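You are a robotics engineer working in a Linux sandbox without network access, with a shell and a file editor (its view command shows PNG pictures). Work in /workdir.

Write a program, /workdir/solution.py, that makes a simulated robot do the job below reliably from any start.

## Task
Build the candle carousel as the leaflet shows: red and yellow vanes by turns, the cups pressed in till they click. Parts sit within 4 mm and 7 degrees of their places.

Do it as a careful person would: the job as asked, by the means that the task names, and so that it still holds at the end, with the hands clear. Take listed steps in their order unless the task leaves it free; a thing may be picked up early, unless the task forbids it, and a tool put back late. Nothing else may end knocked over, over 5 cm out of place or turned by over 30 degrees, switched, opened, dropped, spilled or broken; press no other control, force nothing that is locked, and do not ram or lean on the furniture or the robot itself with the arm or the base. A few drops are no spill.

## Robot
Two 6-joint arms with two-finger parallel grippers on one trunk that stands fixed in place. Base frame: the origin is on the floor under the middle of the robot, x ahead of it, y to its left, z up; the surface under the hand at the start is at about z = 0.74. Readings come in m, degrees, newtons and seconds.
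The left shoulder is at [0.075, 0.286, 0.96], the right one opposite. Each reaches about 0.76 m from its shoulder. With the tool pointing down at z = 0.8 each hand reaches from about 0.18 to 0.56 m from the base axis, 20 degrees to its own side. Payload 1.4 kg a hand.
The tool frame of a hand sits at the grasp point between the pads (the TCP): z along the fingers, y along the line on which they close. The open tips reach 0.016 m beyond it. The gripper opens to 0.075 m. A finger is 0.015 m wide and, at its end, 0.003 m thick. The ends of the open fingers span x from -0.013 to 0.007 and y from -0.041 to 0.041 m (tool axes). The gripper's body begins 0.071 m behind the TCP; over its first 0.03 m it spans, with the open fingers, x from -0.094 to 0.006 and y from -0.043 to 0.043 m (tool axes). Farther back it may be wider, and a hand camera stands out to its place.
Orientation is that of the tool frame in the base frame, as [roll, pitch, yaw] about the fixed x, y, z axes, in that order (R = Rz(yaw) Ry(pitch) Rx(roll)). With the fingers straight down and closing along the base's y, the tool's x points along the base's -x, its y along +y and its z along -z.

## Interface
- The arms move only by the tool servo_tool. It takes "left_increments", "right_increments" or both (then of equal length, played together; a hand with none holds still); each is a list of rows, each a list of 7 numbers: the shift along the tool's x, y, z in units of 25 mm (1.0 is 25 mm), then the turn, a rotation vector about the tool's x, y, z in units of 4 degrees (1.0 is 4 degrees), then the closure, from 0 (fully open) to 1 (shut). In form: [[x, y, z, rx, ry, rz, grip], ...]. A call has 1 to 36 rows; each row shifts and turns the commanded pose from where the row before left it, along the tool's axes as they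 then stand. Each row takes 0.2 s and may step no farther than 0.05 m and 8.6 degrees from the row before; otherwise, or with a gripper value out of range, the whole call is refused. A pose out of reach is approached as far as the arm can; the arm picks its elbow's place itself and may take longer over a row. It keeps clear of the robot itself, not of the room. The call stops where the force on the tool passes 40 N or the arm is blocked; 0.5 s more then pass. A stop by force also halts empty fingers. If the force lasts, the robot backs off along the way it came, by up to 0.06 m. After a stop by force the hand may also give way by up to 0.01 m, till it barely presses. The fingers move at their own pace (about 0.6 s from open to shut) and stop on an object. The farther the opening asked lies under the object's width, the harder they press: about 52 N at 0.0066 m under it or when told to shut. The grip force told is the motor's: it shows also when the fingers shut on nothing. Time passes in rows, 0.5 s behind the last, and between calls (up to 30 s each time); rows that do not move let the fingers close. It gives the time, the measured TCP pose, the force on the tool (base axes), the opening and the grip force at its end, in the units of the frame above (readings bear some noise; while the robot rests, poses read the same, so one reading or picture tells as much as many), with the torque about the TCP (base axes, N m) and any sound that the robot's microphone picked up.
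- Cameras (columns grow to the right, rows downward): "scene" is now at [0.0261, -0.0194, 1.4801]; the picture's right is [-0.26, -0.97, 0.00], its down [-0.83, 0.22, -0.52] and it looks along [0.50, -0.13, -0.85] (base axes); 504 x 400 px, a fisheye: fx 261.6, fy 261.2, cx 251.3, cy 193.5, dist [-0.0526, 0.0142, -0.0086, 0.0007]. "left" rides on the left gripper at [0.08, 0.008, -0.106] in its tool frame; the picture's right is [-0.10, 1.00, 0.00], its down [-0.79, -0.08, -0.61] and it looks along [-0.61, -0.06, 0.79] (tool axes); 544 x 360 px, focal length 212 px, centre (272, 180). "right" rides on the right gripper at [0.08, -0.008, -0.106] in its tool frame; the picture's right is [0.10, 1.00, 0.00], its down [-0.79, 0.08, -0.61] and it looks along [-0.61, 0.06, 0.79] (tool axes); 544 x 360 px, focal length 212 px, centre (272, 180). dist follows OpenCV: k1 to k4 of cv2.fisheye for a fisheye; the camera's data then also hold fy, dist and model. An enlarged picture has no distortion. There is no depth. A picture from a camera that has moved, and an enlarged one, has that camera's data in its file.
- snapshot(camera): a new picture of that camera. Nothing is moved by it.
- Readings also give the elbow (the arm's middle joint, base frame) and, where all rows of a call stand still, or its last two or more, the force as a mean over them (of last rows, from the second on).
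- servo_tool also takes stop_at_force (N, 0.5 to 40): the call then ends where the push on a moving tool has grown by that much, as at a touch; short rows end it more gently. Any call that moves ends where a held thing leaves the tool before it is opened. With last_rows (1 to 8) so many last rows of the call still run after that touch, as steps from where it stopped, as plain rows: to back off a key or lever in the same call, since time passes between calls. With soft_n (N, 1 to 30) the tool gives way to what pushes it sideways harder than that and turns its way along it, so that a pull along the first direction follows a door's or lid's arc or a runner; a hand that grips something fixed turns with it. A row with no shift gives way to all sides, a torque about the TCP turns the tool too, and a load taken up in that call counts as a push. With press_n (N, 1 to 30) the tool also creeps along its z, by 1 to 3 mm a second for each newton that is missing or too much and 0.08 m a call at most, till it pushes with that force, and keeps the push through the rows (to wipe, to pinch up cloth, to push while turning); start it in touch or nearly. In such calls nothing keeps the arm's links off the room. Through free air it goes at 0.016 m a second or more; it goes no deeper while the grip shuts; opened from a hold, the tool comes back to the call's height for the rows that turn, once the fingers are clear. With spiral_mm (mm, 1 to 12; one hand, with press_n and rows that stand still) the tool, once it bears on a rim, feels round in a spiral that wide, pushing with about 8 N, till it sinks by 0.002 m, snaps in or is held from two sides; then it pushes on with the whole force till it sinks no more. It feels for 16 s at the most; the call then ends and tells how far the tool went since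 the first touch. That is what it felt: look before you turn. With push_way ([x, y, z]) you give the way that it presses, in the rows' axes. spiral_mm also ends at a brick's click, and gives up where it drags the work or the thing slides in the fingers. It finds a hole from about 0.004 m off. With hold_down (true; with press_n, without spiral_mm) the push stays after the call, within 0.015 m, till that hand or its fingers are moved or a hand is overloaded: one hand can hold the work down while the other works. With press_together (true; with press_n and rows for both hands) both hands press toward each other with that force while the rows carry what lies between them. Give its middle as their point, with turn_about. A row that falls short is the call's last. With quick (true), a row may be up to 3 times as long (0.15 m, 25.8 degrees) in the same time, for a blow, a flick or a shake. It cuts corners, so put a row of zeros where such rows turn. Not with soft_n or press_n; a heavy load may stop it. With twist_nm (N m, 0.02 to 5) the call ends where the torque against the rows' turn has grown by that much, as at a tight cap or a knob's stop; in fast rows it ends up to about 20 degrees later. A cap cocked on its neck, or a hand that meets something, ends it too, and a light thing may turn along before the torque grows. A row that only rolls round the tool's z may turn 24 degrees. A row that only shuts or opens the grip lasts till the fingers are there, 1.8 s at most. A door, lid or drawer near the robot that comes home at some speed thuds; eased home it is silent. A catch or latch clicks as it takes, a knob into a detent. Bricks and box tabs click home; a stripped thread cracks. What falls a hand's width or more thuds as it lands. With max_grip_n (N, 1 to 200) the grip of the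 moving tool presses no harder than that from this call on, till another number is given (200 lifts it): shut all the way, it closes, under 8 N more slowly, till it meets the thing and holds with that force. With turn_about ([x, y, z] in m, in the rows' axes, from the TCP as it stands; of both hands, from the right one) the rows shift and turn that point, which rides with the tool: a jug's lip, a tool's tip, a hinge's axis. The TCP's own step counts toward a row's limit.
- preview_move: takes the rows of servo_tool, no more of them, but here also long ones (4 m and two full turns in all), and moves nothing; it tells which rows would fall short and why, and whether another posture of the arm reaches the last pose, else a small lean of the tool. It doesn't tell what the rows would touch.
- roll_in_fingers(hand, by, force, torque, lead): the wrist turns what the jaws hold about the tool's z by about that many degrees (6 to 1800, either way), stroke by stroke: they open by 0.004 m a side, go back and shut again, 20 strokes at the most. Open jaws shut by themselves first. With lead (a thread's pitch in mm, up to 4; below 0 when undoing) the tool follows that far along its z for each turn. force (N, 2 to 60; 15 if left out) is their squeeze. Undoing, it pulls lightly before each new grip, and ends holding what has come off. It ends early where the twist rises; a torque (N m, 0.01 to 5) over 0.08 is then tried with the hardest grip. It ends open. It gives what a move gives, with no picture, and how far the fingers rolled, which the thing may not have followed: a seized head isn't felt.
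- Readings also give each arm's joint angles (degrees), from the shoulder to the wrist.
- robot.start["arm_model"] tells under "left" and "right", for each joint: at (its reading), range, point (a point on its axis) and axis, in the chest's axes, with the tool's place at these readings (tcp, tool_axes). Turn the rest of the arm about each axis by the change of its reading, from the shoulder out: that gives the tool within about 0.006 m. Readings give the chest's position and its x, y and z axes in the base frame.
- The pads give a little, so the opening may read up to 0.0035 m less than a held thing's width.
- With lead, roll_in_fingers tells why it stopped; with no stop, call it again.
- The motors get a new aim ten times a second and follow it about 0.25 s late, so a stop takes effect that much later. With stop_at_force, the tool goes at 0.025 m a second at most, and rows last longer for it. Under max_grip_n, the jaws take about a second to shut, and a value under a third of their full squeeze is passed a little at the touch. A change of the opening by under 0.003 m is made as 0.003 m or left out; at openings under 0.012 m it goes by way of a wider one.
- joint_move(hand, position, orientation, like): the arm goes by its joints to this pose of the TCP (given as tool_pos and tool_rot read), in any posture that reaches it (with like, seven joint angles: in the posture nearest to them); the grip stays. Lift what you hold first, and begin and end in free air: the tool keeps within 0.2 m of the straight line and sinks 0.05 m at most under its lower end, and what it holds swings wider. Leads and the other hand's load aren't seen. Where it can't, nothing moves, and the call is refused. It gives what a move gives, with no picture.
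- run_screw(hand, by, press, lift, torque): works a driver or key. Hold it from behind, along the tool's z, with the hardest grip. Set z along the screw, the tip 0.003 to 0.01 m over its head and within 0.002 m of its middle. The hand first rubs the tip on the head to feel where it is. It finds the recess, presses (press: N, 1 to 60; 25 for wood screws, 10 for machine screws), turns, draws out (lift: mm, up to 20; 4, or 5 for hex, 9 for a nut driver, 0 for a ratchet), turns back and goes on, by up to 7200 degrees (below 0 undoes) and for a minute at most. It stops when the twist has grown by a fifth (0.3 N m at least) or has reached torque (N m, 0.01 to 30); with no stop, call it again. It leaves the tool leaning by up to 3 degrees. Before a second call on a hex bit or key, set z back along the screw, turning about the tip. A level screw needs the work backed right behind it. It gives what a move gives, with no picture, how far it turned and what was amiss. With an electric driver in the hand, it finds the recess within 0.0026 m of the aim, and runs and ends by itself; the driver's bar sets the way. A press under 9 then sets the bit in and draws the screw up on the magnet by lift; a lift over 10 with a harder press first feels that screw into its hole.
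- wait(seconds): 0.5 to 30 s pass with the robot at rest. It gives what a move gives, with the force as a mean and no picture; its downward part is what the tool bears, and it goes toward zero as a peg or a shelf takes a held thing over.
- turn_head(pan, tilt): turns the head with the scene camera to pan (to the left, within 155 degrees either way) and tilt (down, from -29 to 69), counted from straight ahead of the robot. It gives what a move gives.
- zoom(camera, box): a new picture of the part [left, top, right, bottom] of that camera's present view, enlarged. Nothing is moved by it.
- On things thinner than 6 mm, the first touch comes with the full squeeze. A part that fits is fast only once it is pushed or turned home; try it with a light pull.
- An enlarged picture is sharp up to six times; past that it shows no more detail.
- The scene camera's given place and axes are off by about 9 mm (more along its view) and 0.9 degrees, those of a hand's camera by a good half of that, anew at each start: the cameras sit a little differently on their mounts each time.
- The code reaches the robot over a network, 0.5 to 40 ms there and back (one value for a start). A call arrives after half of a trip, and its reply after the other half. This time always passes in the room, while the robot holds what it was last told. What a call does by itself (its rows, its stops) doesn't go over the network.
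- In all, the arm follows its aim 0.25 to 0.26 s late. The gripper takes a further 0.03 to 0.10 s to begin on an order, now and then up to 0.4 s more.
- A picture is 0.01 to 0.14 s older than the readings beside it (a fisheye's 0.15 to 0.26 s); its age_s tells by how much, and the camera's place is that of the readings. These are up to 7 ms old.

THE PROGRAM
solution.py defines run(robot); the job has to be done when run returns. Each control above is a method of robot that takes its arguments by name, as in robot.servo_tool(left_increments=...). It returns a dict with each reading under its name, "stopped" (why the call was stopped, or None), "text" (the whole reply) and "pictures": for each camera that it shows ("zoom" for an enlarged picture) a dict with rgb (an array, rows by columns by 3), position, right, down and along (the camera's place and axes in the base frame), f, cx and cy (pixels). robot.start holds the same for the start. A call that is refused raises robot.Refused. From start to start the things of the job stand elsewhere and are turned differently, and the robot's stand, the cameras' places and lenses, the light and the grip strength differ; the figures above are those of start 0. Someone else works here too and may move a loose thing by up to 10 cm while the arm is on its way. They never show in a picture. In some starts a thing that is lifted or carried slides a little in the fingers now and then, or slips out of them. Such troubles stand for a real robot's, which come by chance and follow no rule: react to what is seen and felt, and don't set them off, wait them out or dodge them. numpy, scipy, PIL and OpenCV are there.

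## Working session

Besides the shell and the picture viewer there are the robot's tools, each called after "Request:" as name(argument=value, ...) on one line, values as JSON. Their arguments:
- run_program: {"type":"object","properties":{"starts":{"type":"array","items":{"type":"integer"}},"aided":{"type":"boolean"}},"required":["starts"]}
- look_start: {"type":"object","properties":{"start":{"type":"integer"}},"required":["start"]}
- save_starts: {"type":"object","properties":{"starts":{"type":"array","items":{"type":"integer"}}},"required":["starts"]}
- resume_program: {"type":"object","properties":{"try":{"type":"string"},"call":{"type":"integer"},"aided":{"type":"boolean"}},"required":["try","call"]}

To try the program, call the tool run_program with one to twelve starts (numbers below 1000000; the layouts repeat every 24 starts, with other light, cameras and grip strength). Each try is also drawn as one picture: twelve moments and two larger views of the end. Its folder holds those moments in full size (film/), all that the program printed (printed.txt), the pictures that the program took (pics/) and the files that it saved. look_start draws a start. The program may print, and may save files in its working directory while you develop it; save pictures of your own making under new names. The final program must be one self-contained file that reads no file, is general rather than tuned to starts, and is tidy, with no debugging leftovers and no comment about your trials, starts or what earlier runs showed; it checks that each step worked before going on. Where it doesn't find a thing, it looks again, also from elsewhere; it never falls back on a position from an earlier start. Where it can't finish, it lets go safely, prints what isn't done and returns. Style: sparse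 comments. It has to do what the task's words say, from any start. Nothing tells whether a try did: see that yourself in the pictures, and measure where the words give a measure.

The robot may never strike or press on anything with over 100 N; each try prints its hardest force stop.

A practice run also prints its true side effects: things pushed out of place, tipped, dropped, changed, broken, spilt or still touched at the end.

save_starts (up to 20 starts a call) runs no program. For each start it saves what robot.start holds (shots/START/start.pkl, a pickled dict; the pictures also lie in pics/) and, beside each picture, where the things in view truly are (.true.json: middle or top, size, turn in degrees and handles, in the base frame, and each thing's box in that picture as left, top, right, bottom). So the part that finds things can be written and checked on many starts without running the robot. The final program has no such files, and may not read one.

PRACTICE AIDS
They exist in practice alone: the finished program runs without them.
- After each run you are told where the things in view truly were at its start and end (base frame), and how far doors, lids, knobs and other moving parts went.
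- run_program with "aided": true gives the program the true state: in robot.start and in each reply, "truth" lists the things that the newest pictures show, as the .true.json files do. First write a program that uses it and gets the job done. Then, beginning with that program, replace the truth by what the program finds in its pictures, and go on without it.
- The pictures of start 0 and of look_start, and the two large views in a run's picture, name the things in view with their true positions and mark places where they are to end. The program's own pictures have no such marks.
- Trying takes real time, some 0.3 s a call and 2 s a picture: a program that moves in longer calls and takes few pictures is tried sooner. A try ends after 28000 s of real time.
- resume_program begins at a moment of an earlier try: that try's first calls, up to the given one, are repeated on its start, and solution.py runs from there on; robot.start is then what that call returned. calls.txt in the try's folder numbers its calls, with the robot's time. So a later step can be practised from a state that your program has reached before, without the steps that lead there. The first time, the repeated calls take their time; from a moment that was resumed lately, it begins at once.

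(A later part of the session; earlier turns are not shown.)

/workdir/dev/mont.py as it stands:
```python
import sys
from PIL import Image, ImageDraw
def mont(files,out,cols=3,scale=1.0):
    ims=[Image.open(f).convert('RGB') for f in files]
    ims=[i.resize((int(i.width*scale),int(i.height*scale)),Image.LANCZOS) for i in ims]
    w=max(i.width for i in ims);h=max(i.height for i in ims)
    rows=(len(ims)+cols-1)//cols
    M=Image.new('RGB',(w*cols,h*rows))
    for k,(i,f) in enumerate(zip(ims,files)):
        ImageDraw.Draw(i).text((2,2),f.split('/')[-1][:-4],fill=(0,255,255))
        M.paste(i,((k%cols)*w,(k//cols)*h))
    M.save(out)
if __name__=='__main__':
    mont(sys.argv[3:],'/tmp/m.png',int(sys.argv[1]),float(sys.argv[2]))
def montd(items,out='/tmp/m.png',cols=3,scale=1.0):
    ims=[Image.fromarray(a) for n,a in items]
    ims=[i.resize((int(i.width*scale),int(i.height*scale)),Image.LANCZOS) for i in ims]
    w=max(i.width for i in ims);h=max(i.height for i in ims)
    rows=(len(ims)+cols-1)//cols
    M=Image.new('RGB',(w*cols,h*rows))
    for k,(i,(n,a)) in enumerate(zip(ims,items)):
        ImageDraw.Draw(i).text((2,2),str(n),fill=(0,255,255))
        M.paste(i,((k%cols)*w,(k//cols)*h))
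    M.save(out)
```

```bash
cd /workdir && cat src/h_find.py
```

```text
# ---------------------------------------------------------------- finding things

class Plan:
    """Pictures from one place, laid onto the level of the boards' tops."""
    CELL, LEVEL, CORNER = 0.002, TABLE_Z + 0.02, np.array([0.18, -0.66])

    def __init__(self, pictures, camera, arms=()):
        x, y = np.meshgrid(np.arange(360), np.arange(660), indexing="ij")
        self.points = np.dstack([np.dstack([x, y]) * self.CELL + self.CORNER, np.full(x.shape, self.LEVEL)])
        self.rgb, best = np.zeros(x.shape + (3,), np.float32), np.zeros(x.shape)
        for picture in pictures:
            P = apply(inv(camera @ picture.turned), self.points)
            u = picture.project(P)
            inside = np.minimum(u, picture.size - 1 - u).min(-1) * (P[..., 2] > 0)
            self.rgb[inside > best] = picture.sample(u)[inside > best]
            best = np.maximum(best, inside)
        self.pictures, self.eye, seen = pictures, camera[:3, 3], np.uint8(best > 0)
        for arm in arms:
            for centre, radius in zip(*arm.balls(arm.q, arm.opening, arm.carried())):
                if centre[2] < self.eye[2] - 0.05:
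                    scale = (self.eye[2] - self.LEVEL) / (self.eye[2] - centre[2])
                    cv2.circle(seen, self.cells(centre[None])[0].tolist(), int((radius + 0.006) * scale / self.CELL), 0, -1)
        self.seen = seen > 0

    def cells(self, P):
        P = self.eye + (P - self.eye) * (self.LEVEL - self.eye[2]) / (P[:, 2:] - self.eye[2])
        return np.int32((P[:, :2] - self.CORNER) / self.CELL)[:, ::-1].copy()

    def mask(self, paint):
        mask = (tint(paint, self.rgb) > 0.5) & self.seen
        return mask & (self.rgb.mean(-1) > {"white": 125, "paper": 125, "wood": 112}.get(paint, 0))

    def cover(self, thing, pad=0.006):
        """Where the thing shows in the plan."""
        mask = np.zeros(self.seen.shape, np.uint8)
        for solid in thing.shape.solids:
            P = apply(thing.pose, solid.vertices)
            P = P[P[:, 2] < self.eye[2] - 0.02]
            if len(P):
                cv2.fillConvexPoly(mask, cv2.convexHull(self.cells(P)), 1)
        return cv2.dilate(mask, np.ones((2 * int(pad / self.CELL) + 1,) * 2, np.uint8)) > 0

    def match(self, mask, outline, yaws):
        """The pose on the table at which an outline best fits the mask."""
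        small = cv2.resize(np.float32(mask), None, fx=0.5, fy=0.5, interpolation=cv2.INTER_AREA)
        half, best = int(np.linalg.norm(outline, axis=1).max() / self.CELL / 2) + 5, (-np.inf,)
        for yaw in yaws:
            inside = np.zeros((2 * half + 1,) * 2, np.uint8)
            corners = outline @ turn("z", yaw)[:2, :2].T / self.CELL / 2 + half
            cv2.fillConvexPoly(inside, np.int32(np.round(corners))[:, ::-1].copy(), 1)
            band = cv2.dilate(inside, np.ones((7, 7), np.uint8)) - inside
            fit = cv2.filter2D(small, -1, np.float32(inside / inside.sum() - 0.6 * band / band.sum()))
            i, j = np.unravel_index(fit.argmax(), fit.shape)
            best = max(best, (fit[i, j], i, j, yaw))
        return frame([*self.points[2 * best[1], 2 * best[2], :2], TABLE_Z]) @ turn("z", best[3])

    def patches(self, mask, area):
        """Middle and long direction of each patch of at least that many mm2, the largest first."""
        mask = cv2.morphologyEx(np.uint8(mask), cv2.MORPH_OPEN, np.ones((2, 2), np.uint8))
        mask = cv2.morphologyEx(mask, cv2.MORPH_CLOSE, np.ones((5, 5), np.uint8))
        count, labels, stats, _ = cv2.connectedComponentsWithStats(mask)
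        found = []
        for i in 1 + np.argsort(-stats[1:, 4]):
            if stats[i, 4] * (self.CELL / MM) ** 2 >= area:
                P = self.points[labels == i]
                found.append((P.mean(0), heading(np.linalg.eigh(np.cov(P[:, :2].T))[1][:, 1])))
        return found


def on_ray(eye, point, z):
    return eye + (point - eye) * (z - eye[2]) / (point[2] - eye[2])


def level_prior(mm, yaw, tilt=0.01, height=0.05):
    return spread([mm, mm, height], [tilt, tilt, yaw])


def best_fit(picture, camera, shape, starts, screens=(), reach=0.008):
    """The best of the sights that begin at these guesses."""
    sights = [Sight(picture, camera, shape, guess, screens, 110) for guess in starts]
    scale = picture.f / np.linalg.norm(apply(starts[0].pose, shape.centre) - camera.pose[:3, 3])
    for s in sights:
        snap_to(s, int(np.clip(reach * scale, 4, 140)), s.body, level=s.body.known[2, 2] > 0.1 / MM ** 2)
        adjust([s], (int(np.clip(0.004 * scale, 5, 14)),))
    sights = sorted(sights, key=lambda s: -s.gain)[:4]
    for s in sights:
        s.count = 220
        adjust([s], (int(np.clip(0.003 * scale, 5, 10)), 5, 4))
    return max(sights, key=lambda s: s.gain)


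def on_table(pose):
    return frame([*pose[:2, 3], TABLE_Z]) @ turn("z", heading(pose[:, 0]))


def tile_of(cell, plan, point):
    return min(plan.pictures, key=lambda p: np.linalg.norm(p.project(apply(inv(cell.head.pose @ p.turned), point)) - p.size / 2))


def find_flat(cell, plan, shape, others):
    """Seeks the base or a board where the others aren't; gives its pose, or None."""
    mask = plan.mask("wood")
    for thing in others:
        mask &= ~plan.cover(thing)
    if shape is BASE:
        pose, yaws = plan.match(mask | plan.mask("green"), circle(0, 0, 0.122), [0]), range(0, 120, 15)
    else:
        pose, yaws = plan.match(mask, shape.solids[0].polygon, range(-90, 90, 3)), (0, 180)
    starts = [Guess(pose @ turn("z", yaw), level_prior(15, 12, 0.8, 14)) for yaw in yaws]
    sight = best_fit(tile_of(cell, plan, pose[:3, 3]), Guess(cell.head.pose), shape, starts)
    note("flat", sight.score, sight.body.pose[:3, 3] / MM, shot=[sight])  #D
    return sight.body.pose if sight.score > 0.45 else None


def find_scenery(cell, pictures):
    """Sets the colours right and finds the base, the boards and the leaflet; they also show how the head sits."""
    head, found = cell.head, []

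    def balance(gains):
        head.gains = head.gains * gains
        for p in pictures:
            p.rgb *= np.float32(gains)
        return Plan(pictures, head.pose)

    plan = Plan(pictures, head.pose)
    plan = balance(TABLE_RGB / np.median(plan.rgb[50:300, 60:600].reshape(-1, 3), 0))
    middle = plan.match(plan.mask("wood"), circle(0, 0, 0.122), [0])[:3, 3]
    plan = balance(WOOD_RGB / np.median(plan.rgb[np.linalg.norm(plan.points - middle, axis=2) < 0.1], 0))
    for shape in (BASE, *BOARDS):
        pose = find_flat(cell, plan, shape, found)
        if pose is not None:
            found.append(Thing("base" if shape is BASE else "board", shape, pose, "scenery"))
        elif shape is BASE:
            raise Trouble("the base isn't in view")
    camera = Guess(head.pose, known_about(head.pose, head.pose[:3, 3], (6, 6, 14), 0.7))
    sights = [Sight(tile_of(cell, plan, t.middle()), camera, t.shape, Guess(t.pose, level_prior(25, 3)), count=400) for t in found]
    for sight in sights:
        sight.body.prior = on_table(sight.body.pose)
    adjust(sights, (6, 6, 4, 4))
    note("scenery", np.array([s.score for s in sights]), gap(camera.pose, head.pose) * MD, shot=sights)  #D
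    head.pose, cell.base = camera.pose, found[0]
    for thing, sight in zip(found, sights):
        thing.pose = sight.body.pose
    cell.things += found + find_leaflet(Plan(pictures, head.pose))


def follow_boards(cell, plan):
    for board in cell.named("board"):
        sight = Sight(tile_of(cell, plan, board.middle()), Guess(cell.head.pose), board.shape, Guess(board.pose, level_prior(5, 2)),
                      cell.screens(plan.eye, board.middle(), board.shape.radius, [board]))
        adjust([sight], (6, 4))
        pose = sight.body.pose
        if sight.score < 0.45:
            pose = find_flat(cell, plan, board.shape, [t for t in cell.things if t.state == "scenery" and t is not board])
        if pose is not None and np.linalg.norm(gap(pose, board.pose) * [1, 1, 0, 0, 0, 0.1]) > 0.003:
            note("board moved", sight.score, gap(pose, board.pose) * MD)  #D
            board.pose = on_table(pose)


def find_leaflet(plan):
    paper = plan.mask("paper") & (plan.points[..., 0] > 0.55) & (np.abs(plan.points[..., 1]) < 0.6)
    count, labels, stats, _ = cv2.connectedComponentsWithStats(np.uint8(paper))
    if count < 2 or stats[1:, 4].max() < 2000:
        return []
    paper = cv2.morphologyEx(np.uint8(labels == 1 + stats[1:, 4].argmax()), cv2.MORPH_CLOSE, np.ones((9, 9), np.uint8))
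    columns = np.nonzero(paper.any(0))[0]
    front = np.array([on_ray(plan.eye, p, TABLE_Z) for p in plan.points[paper.argmax(0)[columns], columns]])
    lines = [(p, unit(q - p)) for p, q in itertools.combinations(front[::8], 2)]
    on = max((np.abs(cross(front - p, way)[:, 2]) < 0.004 for p, way in lines), key=np.sum)
    a, b = front[on][[0, -1]]
    return [Thing("leaflet", LEAFLET, frame((a + b) / 2) @ turn("z", heading(b - a) - 90), "scenery", 0.002)]


def ground(cell, P):
    """How far these points are from the table and what lies flat on it."""
    supports = [t for t in cell.things if t.name in ("base", "board") or t.name == "turntable" and t.state == "set"]
    return np.min([P[..., 2] - TABLE_Z] + [t.shape.distance(apply(inv(t.pose), P)) for t in supports], 0)


def lay(cell, shape, pose, eye):
    """The pose moved along the line of sight until the shape rests on something."""
    skin = apply(pose, shape.skin(0.004))
    ray = unit(skin.mean(0) - eye)
    t = (TABLE_Z - skin[:, 2].min()) / ray[2]
    if ground(cell, skin + t * ray).min() < -0.005:
        t += 0.045 / ray[2]
        for _ in range(8):
            t += ground(cell, skin + t * ray).min()
    return shift(*(t * ray)) @ pose


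def guesses(cell, kind, eye, spot, direction):
    """The ways in which a thing of that kind could lie, with its patch of colour at the spot."""
    found = []
    for holder in cell.named("board"):
        for hole in BOARDS[holder.shape].get(kind.family, ()):
            seen = on_ray(eye, apply(holder.pose @ hole, kind.spot), spot[2])
            if np.linalg.norm(seen - spot) < 0.025:
                found.append(Guess(holder.pose @ hole, spread(1.8, 2.5), 0.12, holder))
    for i, (roll, pitch) in enumerate(kind.rests + kind.leanings):
        upright = roll in (0, 180) and kind.family != "vane"
        if kind.family == "vane":
            yaws = (direction, direction + 180)
        elif upright:
            yaws = np.arange(0, kind.period or 1, 15)
        else:
            yaws = (direction + 90, direction - 90) if kind.family == "candle" else range(0, 360, 40)
        known, favour = spread([25, 25, 8], 18), 0.0
        if i < len(kind.rests):
            known, favour = (level_prior(20, 15, 0.5, 2), 0.08) if upright else (level_prior(20, 18, 2.5, 2), 0.04)
        for yaw in yaws:
            pose = frame(spot) @ turn("z", yaw) @ turn("y", pitch) @ turn("x", roll) @ frame(-kind.spot)
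            found.append(Guess(lay(cell, kind.shape, pose, eye), known, favour))
    return found


def outline_points(centre, radius):
    return box_around(centre, 0.75 * radius + 0.012)


def explain(cell, picture, camera, kind, starts, eye, but=()):
    """The sight that best explains the picture; while that is poor, guesses are varied at random."""
    middle = apply(starts[0].pose, kind.shape.centre)
    screens = cell.screens(camera.pose[:3, 3], middle, kind.shape.radius + 0.02, but)
    sight = best_fit(picture, camera, kind.shape, starts, screens)
    for _ in range(3):
        if 0.25 < sight.score < (0.72 if kind.family == "vane" else 0.58):
            varied = []
            for i in range(36):
                pose = (starts[cell.random.integers(len(starts))].prior if i % 2 else sight.body.pose) @ frame(kind.spot)
                pose = nudge(pose, cell.random.normal(size=6) * [0.005, 0.005, 0, 0.2, 0.2, 0.2]) @ frame(-kind.spot)
                varied.append(Guess(lay(cell, kind.shape, pose, eye), spread([25, 25, 8], 18)))
            sight = max(sight, best_fit(picture, camera, kind.shape, varied, screens, 0.012), key=lambda s: s.gain)
    return sight


def identify(cell, viewer, kind, spot, direction, pictures):
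    """The thing of that kind that best explains the viewer's picture at the spot, and how well."""
    camera = Guess(viewer.camera())
    eye = camera.pose[:3, 3]
    starts = guesses(cell, kind, eye, spot, direction)
    region = outline_points(np.mean([apply(g.pose, kind.shape.centre) for g in starts[:2]], 0), kind.shape.radius)
    picture = next((p for p in pictures if p.holds(p.project(apply(inv(camera.pose @ p.turned), region))).all()), None)
    if picture is None:
        picture = viewer.picture(region)
        pictures.append(picture)
    sight = explain(cell, picture, camera, kind, starts, eye)
    thing = Thing(kind.name, kind.shape, sight.body.pose)
    thing.holder = sight.body.holder
    if not thing.holder:
        thing.pose = lay(cell, kind.shape, thing.pose, eye)
    thing.sight = sight  #D
    return thing, sight.score + sight.body.favour


def search(cell, viewer, plan):
    """Looks for the parts whose places aren't known."""
    pictures = []
    table = (np.abs(plan.points[..., 1]) < 0.63) & (plan.points[..., 0] < 0.86)
    for name in ("turntable", "red vane", "pumpkin", "yellow vane", "candle", "cup", "hub"):
        kind = KINDS[name]
        missing = kind.count - len(cell.named(name))
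        if not missing:
            continue
        mask = plan.mask(kind.paint) & table
        for thing in cell.things:
            if thing.name == "leaflet" or thing.kind and thing.kind.paint in RIVALS[kind.paint] or name == "hub":
                mask &= ~plan.cover(thing, 0.0 if thing.name == "leaflet" else 0.004)
        found = []
        for spot, direction in plan.patches(mask, kind.area)[:missing + 4]:
            if sum(score > 0.62 for _, score in found) < missing:
                found.append(identify(cell, viewer, kind, spot, direction, pictures))
        for thing, score in sorted(found, key=lambda f: -f[1]):
            apart = all(np.linalg.norm(t.middle() - thing.middle()) > 0.018 for t in cell.named(name))
            if score > 0.45 and apart and len(cell.named(name)) < kind.count:
                cell.things.append(thing)


RIVALS = {"green": (), "red": ("red",), "orange": ("orange",), "yellow": ("yellow",), "white": ("white",), "wood": (),
          "brass": ("brass", "yellow", "orange", "green")}


def refit(cell, picture, thing, known, yaws=(0,)):
    """Fits a part of the carousel, with what is stuck in it, starting from each of the turns; gives the sights.
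    What rides loosely on it stays turned as it is."""
    camera, tried = Guess(cell.head.camera()), []
    parts = {thing: np.eye(4), **{t: t.seat for t in cell.children(thing) if t.kind.count > 1}}
    parts.update({t: seat @ t.seat for part, seat in list(parts.items())[1:] for t in cell.children(part)})
    riders = [(t, heading(t.pose[:, 0])) for t in rotors(cell) if t is not thing]
    for yaw in yaws:
        body = Guess(thing.pose @ turn("z", yaw), known)
        turned = [Thing(part.name, part.shape, body.pose @ seat) for part, seat in parts.items()]
        sights = [Sight(picture, camera, part.shape, body,
                        cell.screens(camera.pose[:3, 3], part.middle(), part.shape.radius, [part, *parts], turned),
                        110 if i else 300, seat) for i, (part, seat) in enumerate(zip(turned, parts.values()))]
        if thing is cell.base:
            snap_to(sights[0], 40, body, level=True)
        adjust(sights, (9, 5, 4))
        tried.append(sights)
    best = max(tried, key=lambda sights: sum(s.gain for s in sights))
    thing.pose = best[0].body.pose
    cell.settle([thing])
    for rider, yaw in riders:
        rider.pose = rider.pose @ turn("z", yaw - heading(rider.pose[:, 0]))
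        cell.settle([rider])
    return dict(zip(parts, best))


def rotors(cell):
    return cell.named("turntable", "set") + cell.named("hub", "set")


def follow_carousel(cell, plan):
    """Finds where the base now stands and how the turntable and the hub are turned; forgets parts that have left them.
    Gives the picture of it."""
    base = cell.base

    def look():
        heights = (0, 0.24 if rotors(cell) else 0.1)
        return cell.head.picture(np.vstack([apply(base.pose, np.c_[circle(0, 0, 0.135), np.full(24, z)]) for z in heights]))

    for thing in cell.things:
        if thing.state == "set":
            thing.seat = thing.socket.resting(thing)
    base.pose, picture = on_table(base.pose), look()
    cell.settle([base])
    if refit(cell, picture, base, level_prior(10, 4))[base].score < 0.5:
        pose = find_flat(cell, plan, BASE, cell.named("board"))
        if pose is None:
            raise Trouble("the base isn't in view")
        base.pose = on_table(pose)
        cell.settle([base])
        picture = look()
    wheels = {**{t: spread([1, 1, 0.5], [0.3, 0.3, 8]) for t in rotors(cell)[::-1]}, base: level_prior(10, 6)}
    for wheel, known in wheels.items():
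        for yaws in (0,) if wheel is base else (0, -10, 10, -20, 20), range(0, 360, 10):
            if not any(s.doubtful() for s in refit(cell, picture, wheel, known, yaws).values()):
                break
            note("doubtful", wheel.name, len(yaws))  #D
    sights = {}
    for wheel in reversed(wheels):
        sights.update(refit(cell, picture, wheel, wheels[wheel]))
    note("carousel", np.array([s.score for s in sights.values()]), base.pose[:2, 3], [round(heading(t.pose[:, 0]), 1) for t in cell.things if t.name in ("base", "turntable", "hub") and t.state != "loose"], shot=sights.values())  #D
    for thing, sight in sights.items():
        best = max(s.score for t, s in sights.items() if thing in (t, t.parent))
        if thing.name not in ("base", "cup") and best < 0.22 and len(sight.points) > max(0.5 * sight.unscreened, 20):
            note("gone", thing.name, sight.score)  #D
            cell.forget(thing)
    return picture


def find_seated(cell, picture):
    """Looks in the empty places for parts that are missing; a cup is in its place only once it has clicked."""
    camera = Guess(cell.head.camera())
    for kind in KINDS.values():
        for socket in free_sockets(cell, kind):
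            if kind.name != "cup" and len(cell.named(kind.name)) < kind.count:
                thing = Thing(kind.name, kind.shape, socket.pose())
                starts = [Guess(socket.parent.pose @ socket.resting(thing) @ turn("z", yaw), spread(1, [1.5, 1.5, 3]))
                          for yaw in range(0, kind.period or 1, 6)]
                screens = cell.screens(camera.pose[:3, 3], thing.middle(), kind.shape.radius)
                sight = best_fit(picture, camera, kind.shape, starts, screens, 0.002)
                note("seated?", kind.name, sight.score, len(sight.points))  #D
                if sight.score > 0.5 and (sight.score - 0.3) * len(sight.points) > 4.5:
                    thing.pose = sight.body.pose
                    socket.receive(thing)
                    cell.things.append(thing)


def review(cell):
    """With the hands out of the way, looks over the table; loose things whose place looks different are sought anew."""
    for arm in sorted(cell.arms, key=lambda arm: arm.load is not None):
        cell.park(arm)
    head = cell.head = cell.head or Head(cell)
    tiles = [head.picture(box_around([0.52, y, 0.76], [0.29, 0.24, 0])) for y in (0.4, 0, -0.4)]
    first = not cell.base
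    if first:
        find_scenery(cell, tiles)
    plan = Plan(tiles, head.pose, [arm for arm in cell.arms if arm.load])
    if not first:
        follow_boards(cell, plan)
        carousel = follow_carousel(cell, plan)
    look = cv2.blur(plan.rgb, (3, 3))
    for thing in cell.named("", "loose"):
        if thing.look and plan.seen[thing.look[0]].mean() > 0.95:
            if (np.abs(look[thing.look[0]] - thing.look[1]).max(-1) > 22).mean() > 0.12:
                note("changed", thing.name)  #D
                cell.forget(thing)
    if not first:
        find_seated(cell, carousel)
    search(cell, head, plan)
    for thing in cell.named("", "loose"):
        patch = np.nonzero(plan.cover(thing, 0.002))
        if len(patch[0]) and plan.seen[patch].mean() > 0.95:
            thing.look = patch, look[patch]
```

```bash
cd /workdir && cat dev/show.py; ls runs/031_start30/o08[0-4]*; python3 dev/show.py 031_start30 2 1.2 812 819 830 840
```

```text
import sys,glob
sys.path.insert(0,'/workdir/dev')
from mont import mont
run=glob.glob('/workdir/runs/%s*'%sys.argv[1])[0]; cols=int(sys.argv[2]); sc=float(sys.argv[3])
fs=[f for n in sys.argv[4:] for f in sorted(glob.glob('%s/o%04d_%s.jpg'%(run,int(n.split('_')[0]),n.split('_')[1] if '_' in n else '*')))]
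mont(fs,'/tmp/m.png',cols,sc)
runs/031_start30/o0801_0.jpg
runs/031_start30/o0801_1.jpg
runs/031_start30/o0812_0.jpg
runs/031_start30/o0812_1.jpg
runs/031_start30/o0819_0.jpg
runs/031_start30/o0819_1.jpg
runs/031_start30/o0830_0.jpg
runs/031_start30/o0830_1.jpg
runs/031_start30/o0840_0.jpg
```

```bash
cd /workdir && cat src/i_look.py
```

```text
# ---------------------------------------------------------------- looking from the hands

def outlooks(arm, point, distances, leans=(-10, 75), count=300, jitter=0.15):
    """Joint angles, picked at random, at which the hand's camera looks at the point."""
    random, poses = arm.cell.random, []
    facing = heading(point - arm.model.root[:3, 3])
    for _ in range(count):
        T = leaning(facing + random.uniform(-55, 55), random.uniform(*leans), random.uniform(-1, 1) ** 3 * 200)
        ahead = unit([*random.uniform(-jitter, jitter, 2), 1]) * random.uniform(*distances)
        poses.append(shift(*(point - apply(T @ arm.mount, ahead))) @ T)
    q = arm.model.joints_for(np.array(poses))
    return q[arm.model.room(q) > 8]


def telling_views(arm, point, count):
    """Views of the base that tell the most about the arm."""
    q = outlooks(arm, point, (0.2, 0.3), (-15, 50), 900)
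    tools = arm.model.true_pose(q)
    q = q[(tools[:, 2, 3] > TABLE_Z + 0.12) & ((tools @ arm.mount)[:, 2, 2] < -0.55)]
    q = q[arm.clearance(q, FULL_OPENING) >= FAR][:70]
    models, doubt, views = [arm.model.linearised(x, arm.mount)[1:] for x in q], arm.model.doubt, []
    for _ in range(count):
        best = int(np.argmax([np.linalg.slogdet(H @ doubt @ H.T + play)[1] for H, play in models]))
        H, play = models[best]
        doubt = doubt - doubt @ H.T @ np.linalg.solve(H @ doubt @ H.T + play, H @ doubt)
        views.append(q[best])
    return sorted(views, key=lambda x: x[5])


def seat_camera(arm, shots):
    """Finds the camera's place on the hand from the fingers in its pictures."""
    camera = Guess(arm.told_mount, spread(6, 0.4))
    sights = [Sight(picture, camera, fingers(opening), Guess(np.eye(4))) for picture, _, opening in shots]
    snap_to(sights[0], 24, camera)
    adjust(sights, (16, 10, 6, 4))
    if np.median([s.score for s in sights]) < 0.6:
        raise Trouble(f"the {arm.hand} camera doesn't show its fingers")
    arm.mount = camera.pose


def sight_base(cell, arm, picture, q, opening):
    """Fits the hand's camera to the base, and lets the arm's model learn from that."""
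    sights = []
    for roll in (0, -4, 4):
        camera = arm.model.expect(q, arm.mount)
        screens = [Thing("fingers", fingers(opening, True), camera.pose @ inv(arm.mount))]
        camera.pose = camera.pose @ turn("z", roll)
        sight = Sight(picture, camera, BASE, Guess(cell.base.pose), screens, 400)
        for reach, reaches in ((48, (12,)), (8, (8, 5, 4))):
            snap_to(sight, reach, camera)
            adjust([sight], reaches)
            screens[0].pose = camera.pose @ inv(arm.mount)
        sights.append(sight)
    sight = max(sights, key=lambda s: s.score)
    if sight.score > 0.5:
        arm.model.learn(q, arm.mount, sight.camera)
    return sight


def view_base(cell, arm):
    """Learns where the hand and its camera truly are, first from one high view of the base, then from several."""
    shots, top = [], apply(cell.base.pose, [0, 0, 20 * MM])
    way = unit((top - arm.model.root[:3, 3]) * [1, 1, 0])
    first = arm.model.joints_for(frame(arm.model.root[:3, 3] * [1, 1, 0] + 0.33 * way + 1.0 * UP) @ leaning(heading(way), 0))
    for count in (1, 6):
        for i, q in enumerate(telling_views(arm, top, count) if shots else [first]):
            arm.asked = (0.075, 0.045, 0.02)[i % 3]
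            arm.travel(q, 0.035)
            cell.call("wait", seconds=0.5)
            shots.append((Picture(cell.robot.snapshot(camera=arm.hand)["pictures"][arm.hand]), arm.q, arm.opening))
        arm.asked = FULL_OPENING
        seat_camera(arm, shots)
        arm.model.forget()
        sights = [s for s in (sight_base(cell, arm, *shot) for shot in shots) if s.score > 0.5]
        if len(sights) < 0.6 * len(shots):
            return False
    spots = np.c_[circle(0, 0, 0.06), np.full(24, 20 * MM)]
    wood = np.vstack([s.picture.sample(s.picture.project(apply(s.relative(), spots))[None])[0] for s in sights])
    arm.gains = WOOD_RGB / np.median(wood, 0)
    return True


def calibrate(cell, arm):
    """Views the base till it has stood still all the while."""
    for _ in range(4):
        before, seen = cell.base.pose, view_base(cell, arm)
        review(cell)
        if seen and np.linalg.norm(gap(cell.base.pose, before) * [1, 1, 1, 0.1, 0.1, 0.1]) < 0.002:
            return
        arm.model.forget()
    raise Trouble(f"the {arm.hand} camera doesn't show the base")


def known_about(T, origin, mm, degrees):
    """Information on a pose at `origin` that is uncertain by so much along and about the axes of T."""
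    A = np.kron(np.eye(2), T[:3, :3])
    A[:3, 3:] = -skew(origin - T[:3, 3]) @ T[:3, :3]
    return np.linalg.inv(A @ np.linalg.inv(spread(mm, degrees)) @ A.T)


def in_fingers(arm, looseness=1.0):
    return known_about(arm.pose(), arm.load.pose[:3, 3], (2 * looseness, 0.7, 2 * looseness), (2.5, 4 * looseness, 2.5))


def standing(thing, height=1.5):
    """What is known of a thing that isn't in a hand."""
    if thing.state != "loose":
        return spread([3, 3, height], [0.6, 0.6, 4])
    if angle(thing.pose[:3, 2], UP) < 5:
        return spread([6, 6, 1.2], [1.5, 1.5, 8])
    return known_about(frame(thing.middle()), thing.pose[:3, 3], [6, 6, 2], 6)


def whole_of(thing, margin=0.014):
    return apply(thing.pose, box_around(thing.shape.centre, thing.shape.half + margin))


def observe(cell, viewers, known, focus):
    """Fits things to new pictures of the focus, trusting the first camera's place; gives each thing's score.
    While the fit is poor it searches farther, and tries a load as turned between the pads."""
    pictures = [viewer.picture(focus) for viewer in viewers]
    keep("observe", cell, viewers, known, focus, pictures)  #D
    before = [t.pose for t in known]  #D
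    tilts = (-14, 14, -30, 30, -52, 52) if any(thing.state == "held" for thing in known) else ()
    best, scores = None, [0]
    for reach, tilt in [(0, 0), (5, 0), (12, 0)] + [(15, tilt) for tilt in tilts]:
        if min(scores) < (0.5 if tilt else 0.58):
            sights = fit_together(cell, viewers, pictures, known, reach * MM, tilt)
            merit = sum(s.gain - (0.05 * bool(reach) + 0.03 * bool(tilt)) * len(s.points) * s.spacing for s in sights)
            if not best or merit > best[0]:
                counts, marks = np.array([(len(s.points), s.score) for s in sights]).T.reshape(2, len(viewers), -1)
                best, scores = (merit, sights), (counts * marks).sum(0) / (counts.sum(0) + 15)
                how = reach, tilt, marks, counts  #D
    for thing, sight in zip(known, best[1]):
        thing.pose = sight.body.pose
    cell.settle(known)
    note("observe", [t.name for t in known], scores, *how, *[gap(t.pose, b) * MD for t, b in zip(known, before)], "cam", gap(best[1][-1].camera.pose, best[1][-1].camera.prior) * MD, shot=best[1])  #D
    return scores


def fit_together(cell, viewers, pictures, known, reach, tilt):
    """Sights of each thing in each picture, fitted after a search for shifts of up to `reach`."""
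    tilted = {arm.load: arm.pose() @ turn("y", tilt) @ arm.hold for arm in cell.arms if arm.load}
    bodies = {thing: Guess(tilted.get(thing, thing.pose), information) for thing, information in known.items()}
    sights, riders = [], []
    for viewer, picture in zip(viewers, pictures):
        camera = Guess(viewer.camera(), spread(2, 0.3) if sights else None)
        eye = camera.pose[:3, 3]
        for i, (thing, body) in enumerate(bodies.items()):
            screens = cell.screens(eye, thing.middle(), thing.shape.radius, [thing])
            sights.append(Sight(picture, camera, thing.shape, body, screens, 300))
            own = thing is viewer.load
            landmark = camera.known is not None and not i and (own or thing.state != "held")
            if reach and not (own and tilt and not landmark):
                pixels = min(reach, 5 * MM if own else reach) * picture.f / np.linalg.norm(thing.middle() - eye)
                snap_to(sights[-1], int(np.clip(pixels, 4, 120)), camera if landmark else body)
            riders += [Sight(picture, camera, t.shape, body, cell.screens(eye, t.middle(), t.shape.radius, [t]), 110, t.seat)
                       for t in cell.children(thing) if t not in known and t.name in ("pumpkin", "cup")]
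    adjust(sights + riders, (12, 8, 5, 4))
    return sights


def look_closer(cell, arm, thing):
    """Finds from the hand how a loose thing truly lies."""
    picture, camera, eye = arm.picture(whole_of(thing, 0.02)), Guess(arm.camera()), cell.head.camera()[:3, 3]
    keep("closer", cell, arm, thing, picture)  #D
    screens, sights = cell.screens(camera.pose[:3, 3], thing.middle(), thing.shape.radius, [thing]), []
    for reach in (0.008, 0.016, 0.03):
        if not sights or sights[0].score < 0.6:
            sights.append(best_fit(picture, camera, thing.shape, [Guess(thing.pose, standing(thing), 0.12, thing.holder)], screens, reach))
    sight = max(sights, key=lambda s: s.gain)
    if sight.score < 0.6:
        others = guesses(cell, thing.kind, eye, apply(thing.pose, thing.kind.spot), heading(thing.pose[:, 0]))
        sight = max(sight, explain(cell, picture, camera, thing.kind, others, eye, [thing]), key=lambda s: s.gain)
    note("closer", thing.name, sight.score, gap(sight.body.pose, thing.pose) * MD, shot=[sight])  #D
    if sight.score < 0.4:
        cell.forget(thing)
        raise Trouble(f"the {thing.name} isn't where it was")
    thing.pose, thing.holder = sight.body.pose, sight.body.holder


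def look_at_load(cell, arm):
    """Finds how the thing lies in the fingers, which hide too much of it for the hand's camera alone."""
    thing = arm.load
    if not arm.holding() or observe(cell, [arm, cell.head], {thing: in_fingers(arm)}, whole_of(thing, 0.02))[0] < 0.2:
        raise Trouble(f"the {thing.name} isn't in the fingers")


def look_around(cell, kind):
    """Seeks missing parts with the hands' cameras, from places that see past the carousel."""
    for x, y in ((0.6, 0.1), (0.45, 0.35), (0.62, 0.3), (0.4, 0.05)):
        for arm in cell.arms:
            q = outlooks(arm, np.array([x, y * arm.side, TABLE_Z]), (0.3, 0.42), (-10, 45))
            q = q[(arm.model.true_pose(q) @ arm.mount)[:, 2, 2] < -0.7]
            q = q[arm.clearance(q, FULL_OPENING, mate=False) >= FAR] if len(q) else q
            if len(q) and not arm.load:
                cell.park(cell.other(arm))
                arm.asked = FULL_OPENING
                arm.travel(q[np.argmin(arm.sweep(q - arm.q))])
                cell.call("wait", seconds=0.5)
                picture = Picture(cell.robot.snapshot(camera=arm.hand)["pictures"][arm.hand], arm.gains)
                search(cell, arm, Plan([picture], arm.camera()))
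                if cell.named(kind.name, "loose"):
                    return


def in_sight(cell, eye, points, but=(), more=()):
    """The share of the points that nothing hides from the eye."""
    hidden = np.zeros(len(points), bool)
    for t in cell.screens(eye, points.mean(0), 0.03, but, more):
        back = inv(t.pose)
        hidden |= t.shape.blocks(apply(back, eye), apply(back, points), 2 * MM, -0.4 * MM)
    return 1 - hidden.mean()


def post_lookout(cell, arm, points, but):
    """Sends the idle hand to where it sees the points across the working hand's line of sight."""
    idle, middle = cell.other(arm), points.mean(0)
    q = outlooks(idle, middle, (0.2, 0.46), (0, 75), 1100)
    eyes = (idle.model.true_pose(q) @ idle.mount)[:, :3, 3]
    rays = unit(eyes - middle)
    costs = (np.abs(rays @ unit(arm.camera()[:3, 3] - middle)) + 2 * np.maximum(0.4 - rays[:, 2], 0)
             + 1.5 * np.linalg.norm(eyes - middle, axis=1) + 0.2 * idle.sweep(q - idle.q))
    clear = np.nonzero(idle.clearance(q, FULL_OPENING) > 0.028)[0] if len(q) else []
    best = sorted(clear, key=lambda i: costs[i])[:25]
    own = fingers(FULL_OPENING, True)
    best.sort(key=lambda i: costs[i] - 3 * in_sight(cell, eyes[i], points, but, [Thing("fingers", own, idle.model.true_pose(q[i]))]))
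    idle.asked = FULL_OPENING
    for i in best[:3]:
        if idle.plan(q[i], 0.022) is not None:
            idle.travel(q[i])
            cell.call("wait", seconds=0.5)
            return idle
    return cell.head
```

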